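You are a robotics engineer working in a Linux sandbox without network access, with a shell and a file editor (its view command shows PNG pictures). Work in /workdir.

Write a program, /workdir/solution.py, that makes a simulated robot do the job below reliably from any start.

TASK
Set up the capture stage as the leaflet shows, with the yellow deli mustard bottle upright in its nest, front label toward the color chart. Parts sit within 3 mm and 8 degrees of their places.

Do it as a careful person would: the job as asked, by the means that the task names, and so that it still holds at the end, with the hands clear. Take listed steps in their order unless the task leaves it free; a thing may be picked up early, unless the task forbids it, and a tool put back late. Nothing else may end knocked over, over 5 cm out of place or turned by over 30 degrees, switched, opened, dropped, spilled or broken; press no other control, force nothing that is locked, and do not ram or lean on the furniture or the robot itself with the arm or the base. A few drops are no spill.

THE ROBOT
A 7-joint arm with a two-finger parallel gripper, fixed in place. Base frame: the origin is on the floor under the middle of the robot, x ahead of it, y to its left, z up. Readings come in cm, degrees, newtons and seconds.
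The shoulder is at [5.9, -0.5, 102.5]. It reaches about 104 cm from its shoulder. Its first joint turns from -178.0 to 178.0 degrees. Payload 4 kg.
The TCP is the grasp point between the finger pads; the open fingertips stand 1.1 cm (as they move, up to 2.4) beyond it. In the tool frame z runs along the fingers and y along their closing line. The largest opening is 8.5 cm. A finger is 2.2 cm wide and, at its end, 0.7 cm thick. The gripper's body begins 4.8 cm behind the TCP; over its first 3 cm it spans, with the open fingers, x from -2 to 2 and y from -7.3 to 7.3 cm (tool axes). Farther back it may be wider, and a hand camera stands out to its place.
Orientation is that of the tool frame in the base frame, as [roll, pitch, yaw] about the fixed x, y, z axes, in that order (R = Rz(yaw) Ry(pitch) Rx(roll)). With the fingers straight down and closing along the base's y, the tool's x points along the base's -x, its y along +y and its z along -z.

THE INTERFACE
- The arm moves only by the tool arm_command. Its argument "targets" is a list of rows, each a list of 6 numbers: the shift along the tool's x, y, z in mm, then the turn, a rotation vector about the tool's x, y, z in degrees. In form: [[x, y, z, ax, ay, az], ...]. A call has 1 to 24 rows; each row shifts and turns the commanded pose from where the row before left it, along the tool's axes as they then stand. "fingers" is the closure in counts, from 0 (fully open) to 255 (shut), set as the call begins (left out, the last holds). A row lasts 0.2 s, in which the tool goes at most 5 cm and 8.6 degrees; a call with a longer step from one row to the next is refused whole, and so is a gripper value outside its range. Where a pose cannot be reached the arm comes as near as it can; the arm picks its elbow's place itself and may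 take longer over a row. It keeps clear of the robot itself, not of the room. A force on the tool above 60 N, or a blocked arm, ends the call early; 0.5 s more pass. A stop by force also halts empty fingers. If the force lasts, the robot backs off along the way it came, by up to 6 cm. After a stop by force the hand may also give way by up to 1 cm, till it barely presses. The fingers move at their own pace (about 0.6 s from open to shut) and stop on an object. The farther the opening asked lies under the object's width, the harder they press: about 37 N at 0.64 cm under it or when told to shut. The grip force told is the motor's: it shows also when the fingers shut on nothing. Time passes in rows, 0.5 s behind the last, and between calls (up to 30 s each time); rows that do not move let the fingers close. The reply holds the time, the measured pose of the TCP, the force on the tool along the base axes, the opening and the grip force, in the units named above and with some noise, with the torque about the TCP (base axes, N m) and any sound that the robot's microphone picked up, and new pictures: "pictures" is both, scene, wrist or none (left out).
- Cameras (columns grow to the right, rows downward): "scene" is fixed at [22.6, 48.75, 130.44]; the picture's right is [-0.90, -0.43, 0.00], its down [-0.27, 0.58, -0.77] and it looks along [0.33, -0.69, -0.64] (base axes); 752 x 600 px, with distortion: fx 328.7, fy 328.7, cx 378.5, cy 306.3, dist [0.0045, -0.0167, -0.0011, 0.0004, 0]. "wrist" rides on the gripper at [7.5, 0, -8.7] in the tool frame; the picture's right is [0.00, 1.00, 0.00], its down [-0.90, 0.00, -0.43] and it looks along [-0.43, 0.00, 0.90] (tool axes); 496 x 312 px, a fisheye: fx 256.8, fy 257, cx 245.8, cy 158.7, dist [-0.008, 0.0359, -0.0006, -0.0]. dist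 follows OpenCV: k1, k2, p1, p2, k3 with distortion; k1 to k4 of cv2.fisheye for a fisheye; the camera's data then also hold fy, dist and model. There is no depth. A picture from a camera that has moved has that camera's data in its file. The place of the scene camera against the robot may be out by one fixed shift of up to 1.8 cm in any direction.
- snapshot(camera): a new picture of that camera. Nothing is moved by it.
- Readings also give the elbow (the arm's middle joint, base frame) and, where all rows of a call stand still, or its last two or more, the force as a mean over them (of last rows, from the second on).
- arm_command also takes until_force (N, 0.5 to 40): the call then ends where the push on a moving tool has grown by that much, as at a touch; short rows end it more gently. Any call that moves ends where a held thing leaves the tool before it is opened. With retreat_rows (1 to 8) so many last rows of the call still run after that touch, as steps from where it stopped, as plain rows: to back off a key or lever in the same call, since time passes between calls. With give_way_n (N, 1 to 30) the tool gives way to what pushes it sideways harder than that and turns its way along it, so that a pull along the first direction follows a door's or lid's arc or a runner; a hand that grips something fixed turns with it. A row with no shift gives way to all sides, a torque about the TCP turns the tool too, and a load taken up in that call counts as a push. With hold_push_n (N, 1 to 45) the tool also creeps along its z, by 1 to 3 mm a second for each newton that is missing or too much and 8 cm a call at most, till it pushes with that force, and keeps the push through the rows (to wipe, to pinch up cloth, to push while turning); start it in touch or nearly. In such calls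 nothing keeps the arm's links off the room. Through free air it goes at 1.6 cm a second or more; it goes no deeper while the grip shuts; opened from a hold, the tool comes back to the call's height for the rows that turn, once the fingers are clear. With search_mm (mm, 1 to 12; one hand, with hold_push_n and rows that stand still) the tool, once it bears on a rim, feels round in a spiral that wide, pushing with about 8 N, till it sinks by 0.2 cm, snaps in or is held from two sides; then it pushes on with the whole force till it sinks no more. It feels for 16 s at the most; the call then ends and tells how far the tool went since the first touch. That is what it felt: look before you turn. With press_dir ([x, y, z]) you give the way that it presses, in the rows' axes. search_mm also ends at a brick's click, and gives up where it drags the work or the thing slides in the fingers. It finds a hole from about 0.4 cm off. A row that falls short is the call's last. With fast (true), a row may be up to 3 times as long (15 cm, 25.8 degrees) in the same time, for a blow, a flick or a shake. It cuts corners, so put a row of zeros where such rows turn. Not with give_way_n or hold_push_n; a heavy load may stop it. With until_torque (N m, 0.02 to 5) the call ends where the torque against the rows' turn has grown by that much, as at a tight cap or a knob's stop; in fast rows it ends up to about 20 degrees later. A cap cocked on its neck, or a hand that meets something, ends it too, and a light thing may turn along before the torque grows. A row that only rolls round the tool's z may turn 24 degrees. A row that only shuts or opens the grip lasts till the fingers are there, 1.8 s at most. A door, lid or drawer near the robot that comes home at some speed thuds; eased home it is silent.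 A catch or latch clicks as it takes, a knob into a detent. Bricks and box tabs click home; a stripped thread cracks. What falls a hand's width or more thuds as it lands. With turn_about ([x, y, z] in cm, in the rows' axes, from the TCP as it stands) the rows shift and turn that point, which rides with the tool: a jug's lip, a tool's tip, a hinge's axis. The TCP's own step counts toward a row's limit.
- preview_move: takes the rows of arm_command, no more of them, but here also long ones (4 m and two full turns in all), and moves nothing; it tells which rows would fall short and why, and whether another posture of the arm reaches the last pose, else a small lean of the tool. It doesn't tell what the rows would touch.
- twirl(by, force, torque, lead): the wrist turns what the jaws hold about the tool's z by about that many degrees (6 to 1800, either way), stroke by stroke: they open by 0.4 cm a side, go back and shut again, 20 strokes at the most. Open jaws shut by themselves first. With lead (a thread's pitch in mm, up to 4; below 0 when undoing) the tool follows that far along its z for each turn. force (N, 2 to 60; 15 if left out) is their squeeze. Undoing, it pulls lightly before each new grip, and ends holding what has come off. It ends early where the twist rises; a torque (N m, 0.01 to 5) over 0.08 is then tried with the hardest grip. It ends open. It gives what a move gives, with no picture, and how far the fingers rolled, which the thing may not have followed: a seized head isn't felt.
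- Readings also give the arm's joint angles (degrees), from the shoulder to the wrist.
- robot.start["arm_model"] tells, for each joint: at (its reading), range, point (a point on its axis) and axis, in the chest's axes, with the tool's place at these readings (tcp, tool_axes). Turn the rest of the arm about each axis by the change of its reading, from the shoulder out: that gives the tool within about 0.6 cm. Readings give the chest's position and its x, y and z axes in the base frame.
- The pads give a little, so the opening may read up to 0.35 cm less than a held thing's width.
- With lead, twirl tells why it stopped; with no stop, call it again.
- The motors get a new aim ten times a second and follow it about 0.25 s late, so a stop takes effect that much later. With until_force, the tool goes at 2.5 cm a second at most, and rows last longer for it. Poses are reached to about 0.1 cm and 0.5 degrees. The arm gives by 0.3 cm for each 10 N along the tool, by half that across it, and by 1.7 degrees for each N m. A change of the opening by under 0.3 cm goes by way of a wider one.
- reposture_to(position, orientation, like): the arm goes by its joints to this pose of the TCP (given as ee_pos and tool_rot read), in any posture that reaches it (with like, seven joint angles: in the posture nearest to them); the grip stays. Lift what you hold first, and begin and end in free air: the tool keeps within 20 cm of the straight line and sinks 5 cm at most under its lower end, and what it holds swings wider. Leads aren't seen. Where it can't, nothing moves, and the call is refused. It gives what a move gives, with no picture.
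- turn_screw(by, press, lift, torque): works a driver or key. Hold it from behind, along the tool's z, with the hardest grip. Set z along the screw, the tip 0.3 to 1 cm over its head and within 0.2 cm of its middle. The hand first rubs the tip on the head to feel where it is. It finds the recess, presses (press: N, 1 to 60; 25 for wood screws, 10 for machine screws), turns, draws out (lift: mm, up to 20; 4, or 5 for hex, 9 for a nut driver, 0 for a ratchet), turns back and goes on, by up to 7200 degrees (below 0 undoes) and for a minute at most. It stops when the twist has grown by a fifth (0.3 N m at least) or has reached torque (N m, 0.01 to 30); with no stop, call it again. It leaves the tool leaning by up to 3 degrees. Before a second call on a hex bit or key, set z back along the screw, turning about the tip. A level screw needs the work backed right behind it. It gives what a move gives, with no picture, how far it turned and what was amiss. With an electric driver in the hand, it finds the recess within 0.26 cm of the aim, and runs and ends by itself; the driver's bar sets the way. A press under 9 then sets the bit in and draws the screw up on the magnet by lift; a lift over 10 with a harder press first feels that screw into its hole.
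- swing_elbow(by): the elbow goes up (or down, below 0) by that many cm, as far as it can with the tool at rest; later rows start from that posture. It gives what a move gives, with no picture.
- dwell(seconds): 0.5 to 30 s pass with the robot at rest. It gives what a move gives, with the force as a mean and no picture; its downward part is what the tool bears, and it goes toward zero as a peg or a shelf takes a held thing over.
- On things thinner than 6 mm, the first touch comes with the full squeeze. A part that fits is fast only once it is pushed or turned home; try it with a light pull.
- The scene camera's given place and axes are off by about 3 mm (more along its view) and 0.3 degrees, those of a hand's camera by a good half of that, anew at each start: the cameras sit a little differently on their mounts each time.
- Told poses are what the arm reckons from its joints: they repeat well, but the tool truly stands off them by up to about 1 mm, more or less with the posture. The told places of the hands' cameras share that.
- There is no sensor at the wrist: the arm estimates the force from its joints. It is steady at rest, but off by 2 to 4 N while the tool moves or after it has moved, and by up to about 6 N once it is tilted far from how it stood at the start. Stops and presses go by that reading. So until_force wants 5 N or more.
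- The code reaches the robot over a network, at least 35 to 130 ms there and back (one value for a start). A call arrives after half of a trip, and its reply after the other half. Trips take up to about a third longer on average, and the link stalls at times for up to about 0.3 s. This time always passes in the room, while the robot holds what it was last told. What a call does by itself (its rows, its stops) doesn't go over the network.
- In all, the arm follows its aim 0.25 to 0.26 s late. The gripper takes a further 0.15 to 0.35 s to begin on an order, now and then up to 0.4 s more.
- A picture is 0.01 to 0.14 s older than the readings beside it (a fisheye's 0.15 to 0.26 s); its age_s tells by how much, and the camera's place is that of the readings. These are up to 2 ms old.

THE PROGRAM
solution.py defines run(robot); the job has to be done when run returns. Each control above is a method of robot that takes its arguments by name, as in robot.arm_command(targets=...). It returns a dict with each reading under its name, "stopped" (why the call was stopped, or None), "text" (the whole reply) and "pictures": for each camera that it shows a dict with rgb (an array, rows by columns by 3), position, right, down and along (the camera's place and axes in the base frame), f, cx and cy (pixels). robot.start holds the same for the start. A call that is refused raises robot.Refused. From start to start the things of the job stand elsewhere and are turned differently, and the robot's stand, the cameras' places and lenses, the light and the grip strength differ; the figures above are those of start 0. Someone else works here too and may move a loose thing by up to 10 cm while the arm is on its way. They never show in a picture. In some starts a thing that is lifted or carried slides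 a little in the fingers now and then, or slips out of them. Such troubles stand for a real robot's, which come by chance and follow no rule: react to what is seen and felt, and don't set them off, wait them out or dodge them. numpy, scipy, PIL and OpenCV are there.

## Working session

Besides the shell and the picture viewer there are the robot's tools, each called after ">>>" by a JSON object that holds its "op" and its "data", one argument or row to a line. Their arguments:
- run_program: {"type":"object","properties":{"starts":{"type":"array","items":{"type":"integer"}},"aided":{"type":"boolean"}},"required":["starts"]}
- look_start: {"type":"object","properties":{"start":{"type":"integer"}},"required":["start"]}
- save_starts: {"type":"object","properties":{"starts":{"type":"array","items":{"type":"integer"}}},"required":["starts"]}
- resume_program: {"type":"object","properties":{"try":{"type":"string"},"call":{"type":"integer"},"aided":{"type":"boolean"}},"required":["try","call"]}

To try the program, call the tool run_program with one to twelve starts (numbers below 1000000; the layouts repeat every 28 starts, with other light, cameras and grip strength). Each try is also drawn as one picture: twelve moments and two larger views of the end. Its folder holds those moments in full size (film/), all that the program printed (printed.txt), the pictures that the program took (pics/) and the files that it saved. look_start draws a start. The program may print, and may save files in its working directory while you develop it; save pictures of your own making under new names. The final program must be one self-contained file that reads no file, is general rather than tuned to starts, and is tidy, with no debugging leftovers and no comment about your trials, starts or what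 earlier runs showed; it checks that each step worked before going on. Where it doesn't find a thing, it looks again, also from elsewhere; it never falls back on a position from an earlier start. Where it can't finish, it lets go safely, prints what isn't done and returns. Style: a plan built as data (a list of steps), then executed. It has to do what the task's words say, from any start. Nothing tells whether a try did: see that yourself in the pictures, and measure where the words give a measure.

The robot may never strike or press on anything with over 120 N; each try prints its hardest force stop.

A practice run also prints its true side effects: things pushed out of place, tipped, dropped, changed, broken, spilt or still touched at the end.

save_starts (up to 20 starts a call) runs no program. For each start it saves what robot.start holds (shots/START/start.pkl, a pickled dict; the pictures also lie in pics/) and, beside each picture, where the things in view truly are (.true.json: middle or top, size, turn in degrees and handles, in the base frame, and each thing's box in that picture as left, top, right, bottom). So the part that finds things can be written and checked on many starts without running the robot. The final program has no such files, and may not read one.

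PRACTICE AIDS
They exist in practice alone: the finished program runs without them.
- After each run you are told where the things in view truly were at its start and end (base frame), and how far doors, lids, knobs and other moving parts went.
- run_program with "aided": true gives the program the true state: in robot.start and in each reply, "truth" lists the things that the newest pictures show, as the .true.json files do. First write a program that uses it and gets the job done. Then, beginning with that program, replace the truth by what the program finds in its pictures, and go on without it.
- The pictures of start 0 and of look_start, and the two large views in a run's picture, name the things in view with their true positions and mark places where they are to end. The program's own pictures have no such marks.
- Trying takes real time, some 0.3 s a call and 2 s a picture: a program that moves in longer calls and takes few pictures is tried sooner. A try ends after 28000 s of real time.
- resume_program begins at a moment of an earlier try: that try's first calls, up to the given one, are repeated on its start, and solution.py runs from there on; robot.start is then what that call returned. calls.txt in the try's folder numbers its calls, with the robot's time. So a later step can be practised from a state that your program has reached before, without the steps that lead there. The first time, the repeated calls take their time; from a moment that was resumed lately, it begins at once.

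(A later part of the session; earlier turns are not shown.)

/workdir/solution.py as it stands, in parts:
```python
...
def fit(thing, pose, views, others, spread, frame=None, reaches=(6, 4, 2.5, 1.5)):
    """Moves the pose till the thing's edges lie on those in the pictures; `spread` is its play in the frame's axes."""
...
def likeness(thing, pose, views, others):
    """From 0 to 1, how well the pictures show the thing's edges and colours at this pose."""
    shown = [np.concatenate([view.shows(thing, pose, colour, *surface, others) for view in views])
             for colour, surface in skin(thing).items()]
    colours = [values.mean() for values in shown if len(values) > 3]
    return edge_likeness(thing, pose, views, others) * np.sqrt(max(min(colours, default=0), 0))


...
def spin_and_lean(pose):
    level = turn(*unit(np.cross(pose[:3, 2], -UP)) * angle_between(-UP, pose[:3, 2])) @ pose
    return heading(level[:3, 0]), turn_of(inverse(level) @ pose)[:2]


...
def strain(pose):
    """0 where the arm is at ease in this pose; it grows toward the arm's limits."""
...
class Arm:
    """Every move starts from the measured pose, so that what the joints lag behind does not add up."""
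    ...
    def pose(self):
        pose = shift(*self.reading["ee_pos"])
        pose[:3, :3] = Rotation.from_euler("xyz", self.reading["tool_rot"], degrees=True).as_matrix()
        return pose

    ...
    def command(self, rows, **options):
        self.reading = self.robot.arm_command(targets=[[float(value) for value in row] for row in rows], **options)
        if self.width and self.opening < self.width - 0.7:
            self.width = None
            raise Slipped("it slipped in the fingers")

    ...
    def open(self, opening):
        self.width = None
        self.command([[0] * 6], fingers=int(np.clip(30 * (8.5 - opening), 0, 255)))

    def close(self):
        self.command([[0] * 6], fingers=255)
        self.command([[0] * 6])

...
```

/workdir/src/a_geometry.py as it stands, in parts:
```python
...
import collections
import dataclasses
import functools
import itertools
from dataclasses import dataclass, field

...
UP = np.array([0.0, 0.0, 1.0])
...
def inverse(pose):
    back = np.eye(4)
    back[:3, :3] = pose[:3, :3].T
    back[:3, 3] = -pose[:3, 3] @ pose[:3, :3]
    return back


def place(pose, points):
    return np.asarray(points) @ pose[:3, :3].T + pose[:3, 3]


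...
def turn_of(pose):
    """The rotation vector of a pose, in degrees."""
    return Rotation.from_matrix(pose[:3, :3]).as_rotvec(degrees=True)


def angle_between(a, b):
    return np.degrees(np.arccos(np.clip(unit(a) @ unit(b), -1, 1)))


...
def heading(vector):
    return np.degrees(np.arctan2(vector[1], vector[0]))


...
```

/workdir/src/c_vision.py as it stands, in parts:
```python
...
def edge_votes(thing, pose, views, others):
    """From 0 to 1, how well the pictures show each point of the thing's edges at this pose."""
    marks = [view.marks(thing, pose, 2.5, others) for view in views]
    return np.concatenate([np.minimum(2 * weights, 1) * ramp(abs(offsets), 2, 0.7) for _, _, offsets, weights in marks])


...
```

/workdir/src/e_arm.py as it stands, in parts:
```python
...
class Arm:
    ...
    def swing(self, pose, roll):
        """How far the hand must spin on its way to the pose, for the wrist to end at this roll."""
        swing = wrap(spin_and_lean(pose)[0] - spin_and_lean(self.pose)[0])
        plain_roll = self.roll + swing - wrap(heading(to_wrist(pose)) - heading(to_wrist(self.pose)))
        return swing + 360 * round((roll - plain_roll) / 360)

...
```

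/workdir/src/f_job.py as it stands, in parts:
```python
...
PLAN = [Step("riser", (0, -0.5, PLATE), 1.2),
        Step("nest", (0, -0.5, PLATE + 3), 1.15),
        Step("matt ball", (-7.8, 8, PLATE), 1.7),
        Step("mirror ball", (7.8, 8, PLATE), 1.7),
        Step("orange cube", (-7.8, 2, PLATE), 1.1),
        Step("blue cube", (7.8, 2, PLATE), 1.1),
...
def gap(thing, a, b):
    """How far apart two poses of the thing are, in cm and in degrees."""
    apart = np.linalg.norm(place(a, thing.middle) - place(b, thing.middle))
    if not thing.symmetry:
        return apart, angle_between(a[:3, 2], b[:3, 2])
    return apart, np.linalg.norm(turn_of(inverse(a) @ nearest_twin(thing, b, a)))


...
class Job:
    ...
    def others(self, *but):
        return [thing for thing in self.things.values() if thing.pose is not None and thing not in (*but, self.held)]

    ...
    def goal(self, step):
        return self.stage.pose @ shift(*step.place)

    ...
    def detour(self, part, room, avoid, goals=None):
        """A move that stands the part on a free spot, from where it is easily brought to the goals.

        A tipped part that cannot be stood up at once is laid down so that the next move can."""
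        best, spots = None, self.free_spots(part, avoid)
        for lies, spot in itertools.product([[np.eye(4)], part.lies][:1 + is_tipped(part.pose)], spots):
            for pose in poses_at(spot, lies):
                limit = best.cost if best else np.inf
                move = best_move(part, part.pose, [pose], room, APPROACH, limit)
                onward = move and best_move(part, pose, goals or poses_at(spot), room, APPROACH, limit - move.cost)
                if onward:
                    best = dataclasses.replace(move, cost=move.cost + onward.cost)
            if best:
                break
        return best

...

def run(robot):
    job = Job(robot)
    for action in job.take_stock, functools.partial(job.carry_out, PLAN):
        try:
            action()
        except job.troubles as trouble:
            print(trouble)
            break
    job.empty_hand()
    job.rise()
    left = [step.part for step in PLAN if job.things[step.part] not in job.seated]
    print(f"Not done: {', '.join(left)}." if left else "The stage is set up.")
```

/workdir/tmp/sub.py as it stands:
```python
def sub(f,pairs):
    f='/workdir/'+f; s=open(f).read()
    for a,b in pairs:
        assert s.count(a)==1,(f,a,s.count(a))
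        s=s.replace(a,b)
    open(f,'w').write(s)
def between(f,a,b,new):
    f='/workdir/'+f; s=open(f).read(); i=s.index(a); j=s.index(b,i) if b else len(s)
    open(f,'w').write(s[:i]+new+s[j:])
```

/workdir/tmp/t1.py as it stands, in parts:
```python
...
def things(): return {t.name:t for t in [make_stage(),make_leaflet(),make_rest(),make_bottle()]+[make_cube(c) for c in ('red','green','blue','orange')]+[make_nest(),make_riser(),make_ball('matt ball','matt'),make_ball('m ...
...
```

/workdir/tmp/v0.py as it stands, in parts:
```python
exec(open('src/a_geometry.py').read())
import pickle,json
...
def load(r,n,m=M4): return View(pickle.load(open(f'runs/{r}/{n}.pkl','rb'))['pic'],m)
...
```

```bash
cd /workdir && cat > tmp/e1.py <<'EOF'
exec(open('/workdir/tmp/sub.py').read())
between('src/f_job.py','def run(robot):',None,'''def run(robot):
    job = Job(robot)
    for actions in [job.take_stock, functools.partial(job.carry_out, PLAN)], [job.empty_hand], [job.rise]:
        try:
            for action in actions:
                action()
        except job.troubles as trouble:
            print(trouble)
    left = [step.part for step in PLAN if job.things[step.part] not in job.seated]
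    print(f"Not done: {', '.join(left)}." if left else "The stage is set up.")
''')
sub('src/a_geometry.py',[('import dataclasses\n',''),('from dataclasses import dataclass, field','from dataclasses import dataclass, field, replace')])
sub('src/f_job.py',[('dataclasses.replace','replace')])
EOF
python3 tmp/e1.py
cat > tmp/dev.py <<'EOF'


# ---- development logging
import pickle, time, sys, traceback
NAMES={'capture stage':'stage','riser block':'riser','bottle nest':'nest','deli mustard bottle':'bottle','color chart':'chart','matt reference ball':'matt ball','mirror reference ball':'mirror ball','plywood parts rest':'parts rest','small marker board':'marker board','capture stage leaflet':'leaflet',**{f'{c} marker cube':f'{c} cube' for c in ('red','green','blue','orange')}}
np.set_printoptions(suppress=True,linewidth=200,precision=2)
LOG=open('log.txt','w'); D=dict(n=0,truth={},job=None,calls=0,t0=time.process_time())
def log(*a): print(f"[{D['calls']} {D['job'].arm.reading['t']:.0f}s c{time.process_time()-D['t0']:.0f}]",*a,file=LOG,flush=True)
def terr(t,pose):
    T=D['truth'].get(t.name)
    if T is None or pose is None: return ''
    per=360/max(t.symmetry,1); ey=(heading(pose[:,0])-T['yaw']+per/2)%per-per/2 if t.symmetry else 0
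    return f"err {(place(pose,t.middle)-T['centre'])} yaw {ey:.1f} tilt {angle_between(pose[:3,2],UP):.1f}/{T['tilt']}"
def hook(cls,name,after,before=None):
    f=getattr(cls,name)
    def g(self,*a,**k):
        if before: before(self,*a,**k)
        try: r=f(self,*a,**k)
        except Exception as e:
            if not getattr(e,'logged',0): log('EXC in',name,repr(e),D['job'].arm.reading['text'][:420].replace('\n',' | ')); e.logged=1
            raise
        if after: after(self,r,*a,**k)
        return r
    setattr(cls,name,g)
def _look(self,v):
    D['n']+=1; r=self.arm.reading; D['truth']={NAMES.get(t['name'],t['name']):t for t in r.get('truth',[])}
    pickle.dump(dict(pic=v.lens,pose=self.arm.pose,opening=self.arm.opening,truth=D['truth'],mount=self.mount,table=v.table_colour,held=self.held and self.held.name,grip=self.grip,poses={n:t.pose for n,t in self.things.items()},seated=[t.name for t in self.seated],call=D['calls']),open(f"v{D['n']}.pkl",'wb'))
    log('look',D['n'],self.arm.pose[:3,3],'J',np.round(r['joint angles']).astype(int),'op',r['opening'])
hook(Job,'look',_look)
def _pre(self,rows,**k): D['calls']+=1
def _cmd(self,r,rows,**k):
    if self.reading['stopped'] : log('STOP',self.reading['stopped'],self.pose[:3,3],self.reading['wrist_force'])
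    for key in ('sound','sounds'):
        if self.reading.get(key): log('SOUND',self.reading[key])
hook(Arm,'command',_cmd,_pre)
def _str(self,r,pose): D['calls']+=1; log('straighten',self.reading['joint angles'])
hook(Arm,'straighten',_str)
hook(Arm,'follow',None)
hook(Arm,'sweep',None)
hook(Arm,'feel',lambda s,r,pose,*a,**k: log('  feel',r,s.pose[:3,3]-pose[:3,3],turn_of(s.pose@inverse(pose)),'F',s.reading['wrist_force']))
hook(Arm,'close',lambda s,r: log('  closed',s.opening,s.reading['grip_force']))
hook(Job,'search',lambda s,r,t,sv: log('search',t.name,t.pose is not None,t.pose is not None and f"{t.pose[:3,3]} like {likeness(t,t.pose,sv.views,s.others(t)):.2f} lead {t.lead:.2f} {terr(t,t.pose)}"))
hook(Job,'confirm',lambda s,r,t,vs: log('confirm',t.name,r,t.pose[:3,3],f"like {likeness(t,t.pose,vs,s.others(t)):.2f} lead {t.lead:.2f}",terr(t,t.pose)))
hook(Job,'take_stock',lambda s,r: log('mount',s.mount[:3,3],turn_of(s.mount),'stage',s.stage.pose[:3,3],heading(s.stage.pose[:,0])))
def _mg(s,r,v):
    p=s.arm.pose@inverse(s.grip); q=inverse(s.grip); vt=edge_votes(s.held,p,[v],[])
    log('  grip',True,f"votes {vt.mean():.2f}/{len(vt)}",'in tool',place(q,s.held.middle),terr(s.held,p))
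hook(Job,'measure_grip',_mg)
hook(Job,'measure_stage',lambda s,r,v: log('  stage',s.stage.pose[:3,3],f'{heading(s.stage.pose[:,0]):.2f}'))
def _nm(s,r,step):
    t,m,final=r; a=spin_and_lean(t.pose@m.grip); b=spin_and_lean(m.goal@m.grip)
    log('MOVE',t.name,final,f'cost {m.cost:.1f} w {m.width} roll {m.roll:.0f} spin {a[0]:.0f}->{b[0]:.0f} lean {a[1]}->{b[1]}',t.pose[:3,3],'->',m.goal[:3,3])
hook(Job,'next_move',_nm)
def _way(s,r,pose,roll):
    if s.held: log('  way',len(r),f'top {max(p[2,3] for p in r):.1f} swing {s.arm.swing(pose,roll):.0f} strain {max(strain(p) for p in r):.1f} roll {s.arm.roll:.0f}->{roll:.0f}')
hook(Job,'way_to',_way)
def _sits(s,r,step,vs):
    t=s.things[step.part]; g=s.goal(step); p=fit(t,g,vs,s.others(t),np.array([0.5,0.5,0.01,0,0,5 if t.symmetry else 0]),reaches=(5,3,2,1.5))
    log('SITS',t.name,r,np.array(gap(t,p,g)),f"like {likeness(t,p,vs,s.others(t)):.2f}",terr(t,g))
hook(Job,'sits',_sits)
for _n in 'find inspect put_away lower_and_release set_down check_all'.split():
    hook(Job,_n,None,lambda s,*a,_n=_n: log('>>',_n,getattr(a[0],'name','') if a else ''))
for _n in 'pick insert grasp_at look_at carry_out'.split(): hook(Job,_n,None)
hook(Job,'__init__',lambda s,r,robot: D.update(job=s))
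DROPS={}
#DROPS
_sweep=Arm.sweep
def _dropping(self,poses):
    job=D['job']; name=job.held and job.held.name
    if name in DROPS and self.width and len(poses)>6 and np.linalg.norm(poses[-1][:2,3]-poses[0][:2,3])>6:
        k=max(1,int(len(poses)*DROPS.pop(name))); _sweep(self,poses[:k]); log('INJECT',name,self.pose[:3,3])
        self.width,w=None,self.width
        self.command([[0]*6]*2,fingers=int(np.clip(30*(8.5-w-1.5),0,255))); self.command([[0]*6]*3); self.width=w; self.command([[0]*6],fingers=255); self.command([[0]*6])
        return _sweep(self,poses[k:])
    return _sweep(self,poses)
Arm.sweep=_dropping
_run=run
def run(robot):
    if callable(globals().get('choose_drops')): DROPS.update(choose_drops(np.random.default_rng(int(robot.start['pictures']['wrist']['rgb'].sum()))))
    try: _run(robot)
    except Exception: traceback.print_exc(file=LOG); print(traceback.format_exc()[-600:])
    log('END'); LOG.close()
EOF
cat > build.sh <<'EOF'
#!/bin/bash
cd /workdir; cat src/*.py > solution.py; [ "$1" = dev ] && cat tmp/dev.py >> solution.py; [ -n "$2" ] && echo "$2" >> solution.py; python3 -m py_compile solution.py
EOF
./build.sh dev; ls runs/014_start1 | head -20; cat runs/014_start1/printed.txt | tail; cat tmp/t3.py tmp/base.py tmp/ov.py; python3 -c "
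import pickle
d=pickle.load(open('/workdir/runs/014_start1/v20.pkl','rb'));print(d['truth'])"
```

```text
calls.txt
film
film.png
log.txt
pics
printed.txt
solution.py
v1.pkl
v10.pkl
v11.pkl
v12.pkl
v13.pkl
v14.pkl
v15.pkl
v16.pkl
v17.pkl
v18.pkl
v19.pkl
v2.pkl
v20.pkl
exec(open('tmp/base.py').read())
A=pickle.load(open('tmp/alltruth.pkl','rb'))
SEATS={'riser':(0,-.5,1.4),'nest':(0,-.5,4.4),'matt ball':(-7.8,8,1.4),'mirror ball':(7.8,8,1.4),'orange cube':(-7.8,2,1.4),'blue cube':(7.8,2,1.4),'green cube':(7.8,-7.8,1.4),'red cube':(-7.8,-7.8,1.4),'bottle':(0,-.5,6),'chart':(0,-7.8,1.4)}
for s in range(28):
    th={t.name:t for t in [make_stage(),make_leaflet(),make_rest(),make_bottle(),make_chart()]+[make_cube(c) for c in ('red','green','blue','orange')]+[make_nest(),make_riser(),make_ball('matt ball','matt'),make_ball('mirror ball','shiny')]}
    for k,v in A[s].items():
        if NAMES.get(k) in th:
            t=th[NAMES[k]]; t.pose=tpose(v)@shift(y=-9.65*(t.name=='leaflet'))
            if v['tilt']: R=turn(z={8:180,25:v['yaw']}[s])@turn(y=v['tilt']); t.pose=shift(*v['centre'])@turn(z=180*(s==8))@R@shift(z=-4.9)
    if th['leaflet'].pose is None: th['leaflet'].pose=shift(th['stage'].pose[0,3]+23.5,th['stage'].pose[1,3],74)@turn(z=-90)
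    o=[];t0=time.time()
    for n,p in SEATS.items():
        t=th[n]; g=th['stage'].pose@shift(*p); room=Room([x for x in th.values() if x is not t and x.pose is not None])
        m=best_move(t,t.pose,twins(t,g),room,3)
        if m is None: o.append(f'{n[:3]} --')
        elif m.cost>2.5: sp,ln=spin_and_lean(inverse(th['stage'].pose)@m.goal@m.grip); o.append(f"{n[:3]} {m.cost:.0f} s{sp:.0f} l{ln[1]:.0f}")
        t.pose=g
    print(s,'|'.join(o),round(time.time()-t0))
import pickle,glob,time
for f in sorted(glob.glob('src/*.py')): exec(compile(open(f).read(),f,'exec'))
NAMES={'capture stage':'stage','riser block':'riser','bottle nest':'nest','deli mustard bottle':'bottle','color chart':'chart','matt reference ball':'matt ball','mirror reference ball':'mirror ball','plywood parts rest':'parts rest','small marker board':'marker board','capture stage leaflet':'leaflet',**{f'{c} marker cube':f'{c} cube' for c in ('red','green','blue','orange')}}
def tpose(t): return shift(*t['centre'][:2],t['foot_top_z'][0])@turn(z=t['yaw'])
GOOD=(0,5,8,9,11,13,14,17,21,22)
def ld(s,n,run='011'): return pickle.load(open(f'runs/{run}_start{s}/{n}.pkl','rb'))
exec(open('tmp/base.py').read())
import sys
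class R: start=None; Refused=KeyError
def loadv(run,n):
    d=pickle.load(open(f'runs/{run}/v{n}.pkl','rb')); J=Job(R); 
    for k,p in d['poses'].items(): J.things[k].pose=p
    cov=[(make_hand(round(d['opening'],1),False),d['pose'])]
    if d['held']: J.held=J.things[d['held']]; J.held.pose=d['pose']@inverse(d['grip']); cov.append((J.held,J.held.pose))
    return d,J,View(d['pic'],d['mount'],cov,d['table'])
if __name__=='__main__':
    ims=[]
    for a in sys.argv[2:]:
        n,name=(a+':').split(':')[:2]; d,J,v=loadv(sys.argv[1],n)
        im=v.lens['rgb'][:,:,::-1].copy()
        if not name: ims.append(cv2.copyMakeBorder(cv2.resize(im,(400,252)),74,74,0,0,0)); cv2.putText(ims[-1],a,(5,20),0,.6,(0,255,255),1); continue
        t=[x for k,x in J.things.items() if k.startswith(name)][0]; oth=J.others(t)
        P,G,off,w=v.marks(t,t.pose,2.5,oth); uv=v.pixels(P); al=v.pixels(place(t.pose,t.corners)); c=(al.min(0)+al.max(0))/2; size=max(np.ptp(al,axis=0).max()*1.3,110); sc=400/size
        M=np.array([[sc,0,200-c[0]*sc],[0,sc,200-c[1]*sc]]); im=cv2.warpAffine(im,M,(400,400),flags=cv2.INTER_CUBIC)
        for p,o,ww in zip((uv-c)*sc+200,off,w): cv2.circle(im,tuple(p.round().astype(int)),1,(0,200,0) if ww>.25 and abs(o)<1.3 else (0,0,255),-1)
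        e=np.mean(np.minimum(2*w,1)*ramp(abs(off),2,.7)); cols={k:np.mean(v.shows(t,t.pose,k,*s,oth)).round(2) for k,s in skin(t).items()}
        cv2.putText(im,f'{a} e{e:.2f} '+' '.join(f'{k} {x:.2f}' for k,x in cols.items()),(5,20),0,.5,(0,255,255),1); ims.append(im)
    cols=min(4,len(ims))
    while len(ims)%cols: ims.append(ims[0]*0)
    cv2.imwrite('tmp/a.png',np.vstack([np.hstack(ims[i:i+cols]) for i in range(0,len(ims),cols)]))
{'stage': {'name': 'capture stage', 'centre': [62.6, 22.7, 75.6], 'size': [20.0, 20.0, 3.2], 'yaw': -97.0, 'tilt': 0, 'foot_top_z': [74.0, 77.2]}, 'riser': {'name': 'riser block', 'centre': [62.2, 22.8, 77.4], 'size': [4.6, 4.6, 4.1], 'yaw': 172.0, 'tilt': 0, 'foot_top_z': [75.4, 79.5]}, 'nest': {'name': 'bottle nest', 'centre': [62.1, 22.8, 79.9], 'size': [10.6, 5.6, 3.0], 'yaw': -98.0, 'tilt': 0, 'foot_top_z': [78.4, 81.4]}, 'bottle': {'name': 'deli mustard bottle', 'centre': [65.3, 48.8, 83.7], 'size': [9.1, 5.5, 18.6], 'yaw': -61.0, 'tilt': 0, 'foot_top_z': [74.4, 93.0]}, 'red cube': {'name': 'red marker cube', 'centre': [42.8, 36.2, 75.5], 'size': [3.0, 3.0, 3.0], 'yaw': -175.0, 'tilt': 0, 'foot_top_z': [74.0, 77.0]}, 'green cube': {'name': 'green marker cube', 'centre': [44.4, 54.5, 75.5], 'size': [3.0, 3.0, 3.0], 'yaw': -35.0, 'tilt': 0, 'foot_top_z': [74.0, 77.0]}, 'blue cube': {'name': 'blue marker cube', 'centre': [42.6, 47.3, 75.5], 'size': [3.0, 3.0, 3.0], 'yaw': -97.0, 'tilt': 0, 'foot_top_z': [74.0, 77.0]}, 'orange cube': {'name': 'orange marker cube', 'centre': [49.3, 40.1, 75.5], 'size': [3.0, 3.0, 3.0], 'yaw': 131.0, 'tilt': 0, 'foot_top_z': [74.0, 77.0]}, 'matt ball': {'name': 'matt reference ball', 'centre': [71.5, 29.3, 83.0], 'size': [3.8, 3.8, 9.8], 'yaw': 44.0, 'tilt': 0, 'foot_top_z': [78.1, 87.9]}, 'mirror ball':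 {'name': 'mirror reference ball', 'centre': [58.9, -16.8, 78.9], 'size': [3.8, 3.8, 9.8], 'yaw': -34.0, 'tilt': 0, 'foot_top_z': [74.0, 83.8]}, 'chart': {'name': 'color chart', 'centre': [63.9, -0.6, 77.4], 'size': [6.4, 0.4, 5.0], 'yaw': -76.0, 'tilt': 0, 'foot_top_z': [74.9, 79.9]}, 'leaflet': {'name': 'capture stage leaflet', 'centre': [92.7, 17.6, 87.3], 'size': [42.0, 19.3, 26.5], 'yaw': -102.0, 'tilt': 0, 'foot_top_z': [74.0, 100.5]}, 'marker board': {'name': 'small marker board', 'centre': [67.0, 52.0, 74.2], 'size': [22.0, 16.0, 0.4], 'yaw': -85.0, 'tilt': 0, 'foot_top_z': [74.0, 74.4]}, 'parts rest': {'name': 'plywood parts rest', 'centre': [65.4, -6.5, 75.0], 'size': [22.0, 7.0, 2.1], 'yaw': -76.0, 'tilt': 0, 'foot_top_z': [74.0, 76.1]}, 'small can of beets': {'name': 'small can of beets', 'centre': [99.0, 58.0, 77.7], 'size': [6.5, 6.5, 7.4], 'yaw': -72.0, 'tilt': 0, 'foot_top_z': [74.0, 81.4]}}
```

>>> {"op": "run_program", "data": {
  "starts": [2,5,7],
  "aided": true
}}

```text
start 2: the program ran to its end; ended at 460 s after 283 calls; force stops 0; side effects: none; picture: runs/016_start2/film.png
truly, at the start (base frame, cm): capture stage middle [60.2, 10.9, 75.6], turned -91.0 degrees; riser block middle [50.6, -30.6, 76.0], turned 50.0 degrees; bottle nest middle [49.9, -8.9, 75.5], turned -89.0 degrees; deli mustard bottle middle [68.9, 32.4, 83.7], turned 60.0 degrees; red marker cube middle [43.2, 20.3, 75.5], turned -95.0 degrees; green marker cube middle [51.6, 35.7, 75.5], turned -161.0 degrees; blue marker cube middle [46.4, 7.1, 75.5], turned -155.0 degrees; orange marker cube middle [48.8, 29.5, 75.5], turned -161.0 degrees; matt reference ball middle [45.3, 1.3, 78.9], turned 164.0 degrees; mirror reference ball middle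 [72.7, -8.4, 78.9], turned 7.0 degrees; color chart middle [61.0, -6.6, 77.4], turned -82.0 degrees; plywood parts rest middle [61.9, -12.5, 75.0], turned -82.0 degrees
truly, at the end (base frame, cm): capture stage middle [60.2, 10.9, 75.6], turned -91.0 degrees; riser block middle [59.7, 10.9, 77.4], turned 90.0 degrees; bottle nest middle [59.7, 10.9, 79.9], turned -90.0 degrees; deli mustard bottle middle [59.9, 10.8, 89.3], turned -91.0 degrees; red marker cube middle [52.5, 18.8, 76.9], turned -91.0 degrees; green marker cube middle [52.2, 3.2, 76.9], turned 179.0 degrees; blue marker cube middle [62.1, 3.1, 76.9], turned 179.0 degrees; orange marker cube middle [62.2, 18.7, 76.9], turned 179.0 degrees; matt reference ball middle [68.3, 18.6, 80.3], turned 179.0 degrees; mirror reference ball middle [68.0, 3.0, 80.3], turned 21.0 degrees; color chart middle [53.9, 10.8, 76.4], turned -91.0 degrees; plywood parts rest middle [61.9, -12.5, 75.0], turned -82.0 degrees; capture stage leaflet middle [91.5, 12.2, 87.3], turned -97.0 degrees; small marker board middle [69.1, 40.5, 74.2], turned -93.0 degrees
the arm fell short of its pose
the arm fell short of its pose
The stage is set up.

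start 5: the program ran to its end; ended at 1097 s after 554 calls; force stops 1, the hardest at 60 N; side effects: none; picture: runs/016_start5/film.png
truly, at the start (base frame, cm): capture stage middle [68.3, 16.5, 75.6], turned -93.0 degrees; riser block middle [50.7, -17.6, 76.0], turned 154.0 degrees; bottle nest middle [51.9, -3.5, 75.5], turned -47.0 degrees; deli mustard bottle middle [68.8, 34.3, 83.7], turned 40.0 degrees; red marker cube middle [51.7, 30.4, 75.5], turned 42.0 degrees; green marker cube middle [57.7, 60.4, 75.5], turned -167.0 degrees; blue marker cube middle [53.5, 22.7, 75.5], turned -45.0 degrees; orange marker cube middle [55.7, 44.5, 75.5], turned 19.0 degrees; matt reference ball middle [78.4, -4.3, 78.9], turned 70.0 degrees; mirror reference ball middle [48.5, 12.3, 78.9], turned 40.0 degrees; color chart middle [68.0, -1.0, 77.4], turned -90.0 degrees; plywood parts rest middle [68.0, -7.0, 75.0], turned -90.0 degrees
truly, at the end (base frame, cm): capture stage middle [68.3, 16.5, 75.6], turned -94.0 degrees; riser block middle [67.8, 16.6, 77.4], turned 177.0 degrees; bottle nest middle [67.8, 16.5, 79.9], turned -93.0 degrees; deli mustard bottle middle [67.8, 16.5, 89.3], turned -94.0 degrees; red marker cube middle [61.1, 24.8, 76.9], turned -4.0 degrees; green marker cube middle [60.1, 9.2, 76.9], turned 176.0 degrees; blue marker cube middle [69.9, 8.7, 76.9], turned -93.0 degrees; orange marker cube middle [70.8, 24.2, 76.9], turned -1.0 degrees; matt reference ball middle [76.8, 23.8, 80.3], turned 94.0 degrees; mirror reference ball middle [75.8, 8.3, 80.3], turned 21.0 degrees; color chart middle [68.0, -1.0, 77.4], turned -90.0 degrees; plywood parts rest middle [68.0, -7.0, 75.0], turned -90.0 degrees;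 small marker board middle [67.7, 44.0, 74.2], turned -91.0 degrees
bottle: it slipped out of the grip
bottle: the arm fell short of its pose
bottle: it slipped out of the grip
chart: there is no way to grip it and bring it to its place
chart: there is no way to grip it and bring it to its place
chart: there is no way to grip it and bring it to its place
chart: there is no way to grip it and bring it to its place
chart: there is no way to grip it and bring it to its place
chart: there is no way to grip it and bring it to its place
chart: there is no way to grip it and bring it to its place
chart: there is no way to grip it and bring it to its place
chart: there is no way to grip it and bring it to its place
chart: there is no way to grip it and bring it to its place
chart: there is no way to grip it and bring it to its place
chart: giving up
Not done: chart.

start 7: the program ran to its end; ended at 875 s after 485 calls; force stops 0; side effects: none; picture: runs/016_start7/film.png
truly, at the start (base frame, cm): capture stage middle [65.4, 7.1, 75.6], turned -90.0 degrees; riser block middle [58.4, -26.0, 76.0], turned 155.0 degrees; bottle nest middle [63.8, -13.9, 75.5], turned -108.0 degrees; deli mustard bottle middle [77.5, 31.7, 83.7], turned 96.0 degrees; red marker cube middle [54.3, 24.5, 75.5], turned 145.0 degrees; green marker cube middle [61.3, 36.3, 75.5], turned 31.0 degrees; blue marker cube middle [61.2, 45.5, 75.5], turned -173.0 degrees; orange marker cube middle [63.4, 24.7, 75.5], turned 155.0 degrees; matt reference ball middle [77.9, -23.0, 79.8], turned -33.0 degrees; mirror reference ball middle [55.4, -9.7, 78.9], turned -71.0 degrees; color chart middle [74.4, -15.5, 77.4], turned -83.0 degrees
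truly, at the end (base frame, cm): capture stage middle [65.4, 7.1, 75.6], turned -90.0 degrees; riser block middle [64.9, 7.0, 77.4], turned 180.0 degrees; bottle nest middle [65.0, 7.0, 79.9], turned -90.0 degrees; deli mustard bottle middle [65.0, 6.9, 89.3], turned -91.0 degrees; red marker cube middle [57.7, 14.9, 76.9], turned 179.0 degrees; green marker cube middle [57.6, -0.7, 76.9], turned 0.0 degrees; blue marker cube middle [67.4, -0.8, 76.9], turned 180.0 degrees; orange marker cube middle [67.4, 14.8, 76.9], turned 180.0 degrees; matt reference ball middle [73.4, 14.8, 80.3], turned -2.0 degrees; mirror reference ball middle [73.4, -0.8, 80.3], turned -56.0 degrees; color chart middle [74.4, -15.5, 77.4], turned -83.0 degrees; plywood parts rest middle [75.0, -21.4, 75.0], turned -83.0 degrees
green cube: it sits in the fingers so that it cannot be put there
green cube: there is no place to put it
red cube: it slipped out of the grip
chart: the arm fell short of its pose
chart: the arm fell short of its pose
chart: the arm fell short of its pose
chart: the arm fell short of its pose
chart: the arm fell short of its pose
chart: the arm fell short of its pose
chart: the arm fell short of its pose
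chart: the arm fell short of its pose
chart: the arm fell short of its pose
chart: there is no way to grip it and bring it to its place
chart: there is no way to grip it and bring it to its place
chart: giving up
Not done: chart.
```

```bash
cd /workdir && sed -i 's/c=re.match(r.\\\[(\\d+) .,l)/c=re.match(r"\\[(\\d+) ",l)/' tmp/sum.py; python3 tmp/sum.py 016; grep -n -A40 'MOVE chart' runs/016_start2/log.txt | cut -c1-520
```

```text
016_start2 [283 460s c27] END | 58:slid nest [0.  0.  0.3]; 173:slid green cube [-0.1 -0.   0.4]; 237:straighten; 260:slid chart [-0.9  0.   0.6]; 269:NOSIT chart; 280:chart FellShort('the arm fell short of its pose')
016_start5 [554 1097s c58] END | 216:bottle Trouble('it slipped out of the grip'); 228:bottle FellShort('the arm fell short of its pose'); 233:aside bottle; 247:bottle Trouble('it slipped out of the grip'); 260:aside bottle; 276:slid bottle [0.6 0.1 0.2]; 278:blocked bottle 0.67; 284:straighten; 316:moved chart 15; 320:moved chart 5; 342:chart Trouble('there is no way to grip it and bring it to its plac; 344:straighten; 352:moved chart 10; 429:moved chart 5; 448:moved chart 5; 450:moved chart 5; 452:moved chart 5; 457:moved chart 5; 467:moved chart 5; 469:moved chart 5; 473:moved chart 5; 478:moved chart 5; 510:moved chart 5; 530:straighten; 553:chart Trouble('chart: giving up')
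016_start7 [485 874s c96] END | 15:NOTFOUND orange cube; 28:NOTFOUND orange cube; 145:moved orange cube 3; 147:lost orange cube; 154:moved orange cube 2; 154:aside orange cube; 159:moved orange cube 2; 199:slid blue cube [-0.2  0.   0.3]; 224:slid green cube [-0.9  0.  -0.2]; 226:slid green cube [ 0.8  0.  -1.3]; 226:green cube Trouble('it sits in the fingers so that it cannot be put the; 226:green cube Trouble('there is no place to put it'); 229:blocked green cube 1.57; 241:aside green cube; 298:red cube Trouble('it slipped out of the grip'); 313:aside red cube; 347:slid red cube [-0.1 -0.   0.3]; 354:aside bottle; 405:moved chart 15; 407:moved chart 14; 409:chart FellShort('the arm fell short of its pose'); 430:moved chart 13; 463:chart Trouble('there is no way to grip it and bring it to its plac; 469:moved chart 5; 484:moved chart 5; 484:chart Trouble('chart: giving up')
185:[244 393s c25] MOVE chart True cost 6.1 w 6.4 roll -145 spin -172->179 lean [ -0.11 -17.91]->[ 0.   -8.82] [61.47 -6.47 75.07] -> [52.24 10.97 75.37]
186-[248 403s c25] look 51 [60.28 -6.69 83.84] J [  14   40   37  103  -54   38 -116] op 7.99
187-[248 403s c25] confirm chart True [61.55 -6.58 75.03] like 0.69 lead 0.91 err [0.19 0.06 0.11] yaw -1.6 tilt 8.2/0
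188-[250 406s c25]   feel True [ 0.06 -0.01  0.05] [ 0.11 -0.05  0.1 ] F [2.3, -1.8, 1.2]
189-[251 407s c25]   feel True [ 0.04 -0.   -0.05] [ 0.06  0.35 -0.4 ] F [2.1, -0.9, 0.2]
190-[253 410s c25]   closed 6.48 29.8
191-[255 412s c25] look 52 [60.41 -6.62 80.99] J [  16   43   38  104  -55   34 -119] op 6.48
192-[255 412s c26]   grip True votes 0.73/155 in tool [-0.26  0.11  1.55] err [0.09 0.11 0.07] yaw -2.0 tilt 2.7/0
193-[255 412s c26]   way 59 top 88.8 swing 353 strain 1.9 roll -161->132
194-[260 428s c26] look 53 [51.5  10.85 81.24] J [ -1  35 -25 119  65  23 102] op 6.48
195-[260 428s c26]   grip True votes 0.81/156 in tool [-1.12  0.12  2.15] err [ 1.15  0.03 -0.24] yaw -1.5 tilt 14.5/3
196-[260 428s c26]   stage [60.15 10.88 73.98] -90.95
197-[262 430s c26] look 54 [51.12 10.91 81.99] J [-12  42 -41 104  43  45 127] op 6.48
198-[262 430s c26]   grip True votes 0.94/147 in tool [-1.09  0.08  2.15] err [ 0.98 -0.06 -0.47] yaw -1.5 tilt 0.4/12
199-[262 430s c26]   stage [60.21 10.89 73.97] -90.57
200-[264 432s c26]   feel True [ 0.02 -0.01 -0.01] [-0.08  0.21  0.05] F [1.2, -0.5, -0.8]
201-[265 434s c26]   feel True [ 0.05 -0.04 -0.04] [ 0.02 -0.19  0.05] F [0.9, -1.4, -0.8]
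202-[269 439s c26] look 55 [51.2  10.8  84.78] J [-14  40 -44 103  40  49 130] op 7.24
203-[269 439s c26] SITS chart False [0.2  4.64] like 0.38 err [-1.49  0.17  1.47] yaw 0.4 tilt 0.0/109
204-[274 446s c26] look 56 [52.1  11.09 93.96] J [-14  36 -46  89  27  67 124] op 8.51
205-[274 446s c26]   stage [60.08 10.85 73.97] -90.77
206-[274 446s c26] SITS chart True [0.13 2.36] like 0.37 err [-1.62  0.16  1.47] yaw 0.2 tilt 0.0/109
207-[274 446s c26] >> check_all 
208-[277 450s c26] look 57 [ 46.25  10.82 101.81] J [-32   6 -58 115  24  41 141] op 8.51
209-[279 454s c27] look 58 [ 57.63  24.46 101.9 ] J [ 29  48 -22  46  37 102  57] op 8.51
210-[280 458s c27] EXC in follow FellShort('the arm fell short of its pose') t: 457.6 | ee_pos: [60.41, 8.53, 103.01] | tool_rot: [180.0, 24.7, 49.4] | wrist_force: [0.4, 0.3, -1.5] | torque: [-0.19, 0.08, 0.02] | opening: 8.51 | grip_force: 0.1 | joint angles: [20.4, 54.6, 18.6, 28.1, 1.5, 117.4, 43.0] | elbow: [38.5, 11.51, 126.7] | out of reach, approached as far as the arm can: row 12 (row 12: joint 6 at its end (1 is at the shoulder); short by 0.3 cm and 6.0 degrees) | joints allow a turn about the tool's z
211-[281 458s c27] EXC in follow FellShort('the arm fell short of its pose') t: 458.4 | ee_pos: [60.33, 8.41, 103.04] | tool_rot: [179.6, 24.3, 47.4] | wrist_force: [0.9, 1.6, -0.7] | torque: [-0.3, 0.13, -0.01] | opening: 8.51 | grip_force: 0.0 | joint angles: [20.1, 54.3, 18.6, 28.6, 1.0, 117.1, 41.3] | elbow: [38.39, 11.21, 126.9] | out of reach, approached as far as the arm can: row 1 (row 1: joint 6 at its end (1 is at the shoulder); short by 0.1 cm and 6.0 degrees) | joints allow a turn about the tool's z 
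212-[282 459s c27] EXC in follow FellShort('the arm fell short of its pose') t: 459.2 | ee_pos: [60.33, 8.37, 103.0] | tool_rot: [179.6, 24.3, 45.3] | wrist_force: [0.9, 1.2, -1.9] | torque: [-0.43, 0.21, 0.08] | opening: 8.51 | grip_force: 0.0 | joint angles: [19.5, 54.8, 18.6, 27.4, 0.3, 118.1, 39.5] | elbow: [38.71, 11.01, 126.52] | out of reach, approached as far as the arm can: row 1 (row 1: joint 6 at its end (1 is at the shoulder); short by 0.2 cm and 6.0 degrees) | joints allow a turn about the tool's z 
213-[283 460s c27] EXC in follow FellShort('the arm fell short of its pose') t: 459.9 | ee_pos: [60.12, 8.32, 103.37] | tool_rot: [178.8, 24.1, 45.0] | wrist_force: [0.6, 1.1, -1.3] | torque: [-0.39, 0.16, -0.1] | opening: 8.51 | grip_force: 0.0 | joint angles: [20.1, 53.7, 18.8, 29.1, 0.7, 117.2, 39.3] | elbow: [38.22, 11.12, 127.19] | out of reach, approached as far as the arm can: row 1 (row 1: joint 6 at its end (1 is at the shoulder); short by 1.6 cm and 0.0 degrees) | joints allow a turn about the tool's z
214-[283 460s c27] END
```

View /workdir/runs/016_start2/film.png

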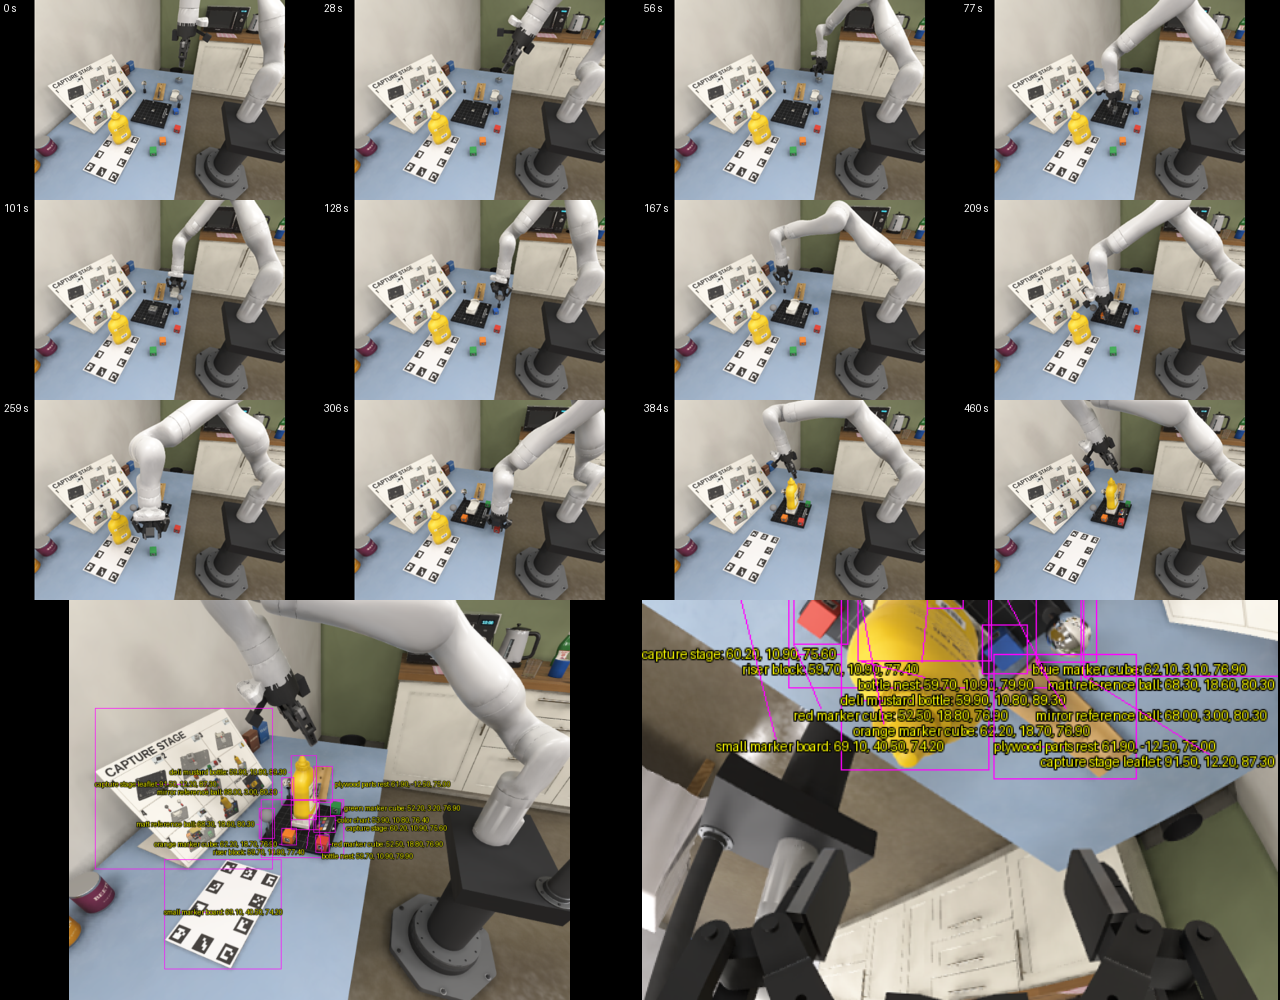

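```bash
cd /workdir && grep -n 'chart' runs/016_start2/log.txt | head -8 | cut -c1-250; python3 tmp/ov.py 016_start2 51:chart 52:chart 53:chart 54:chart 55:chart 56:chart 53 56
```

```text
15:[15 29s c3] search chart True [60.93 -6.66 74.9 ] like 0.51 lead 0.00 err [-0.07 -0.06 -0.  ] yaw -179.8 tilt 0.0/0
182:[241 385s c20] confirm chart True [60.71 -6.75 74.9 ] like 0.73 lead 0.00 err [-0.29 -0.15  0.  ] yaw 1.4 tilt 0.0/0
184:[244 393s c25] confirm chart True [61.47 -6.47 75.07] like 0.79 lead 0.36 err [0.08 0.07 0.14] yaw 0.3 tilt 9.1/0
185:[244 393s c25] MOVE chart True cost 6.1 w 6.4 roll -145 spin -172->179 lean [ -0.11 -17.91]->[ 0.   -8.82] [61.47 -6.47 75.07] -> [52.24 10.97 75.37]
187:[248 403s c25] confirm chart True [61.55 -6.58 75.03] like 0.69 lead 0.91 err [0.19 0.06 0.11] yaw -1.6 tilt 8.2/0
203:[269 439s c26] SITS chart False [0.2  4.64] like 0.38 err [-1.49  0.17  1.47] yaw 0.4 tilt 0.0/109
206:[274 446s c26] SITS chart True [0.13 2.36] like 0.37 err [-1.62  0.16  1.47] yaw 0.2 tilt 0.0/109
```

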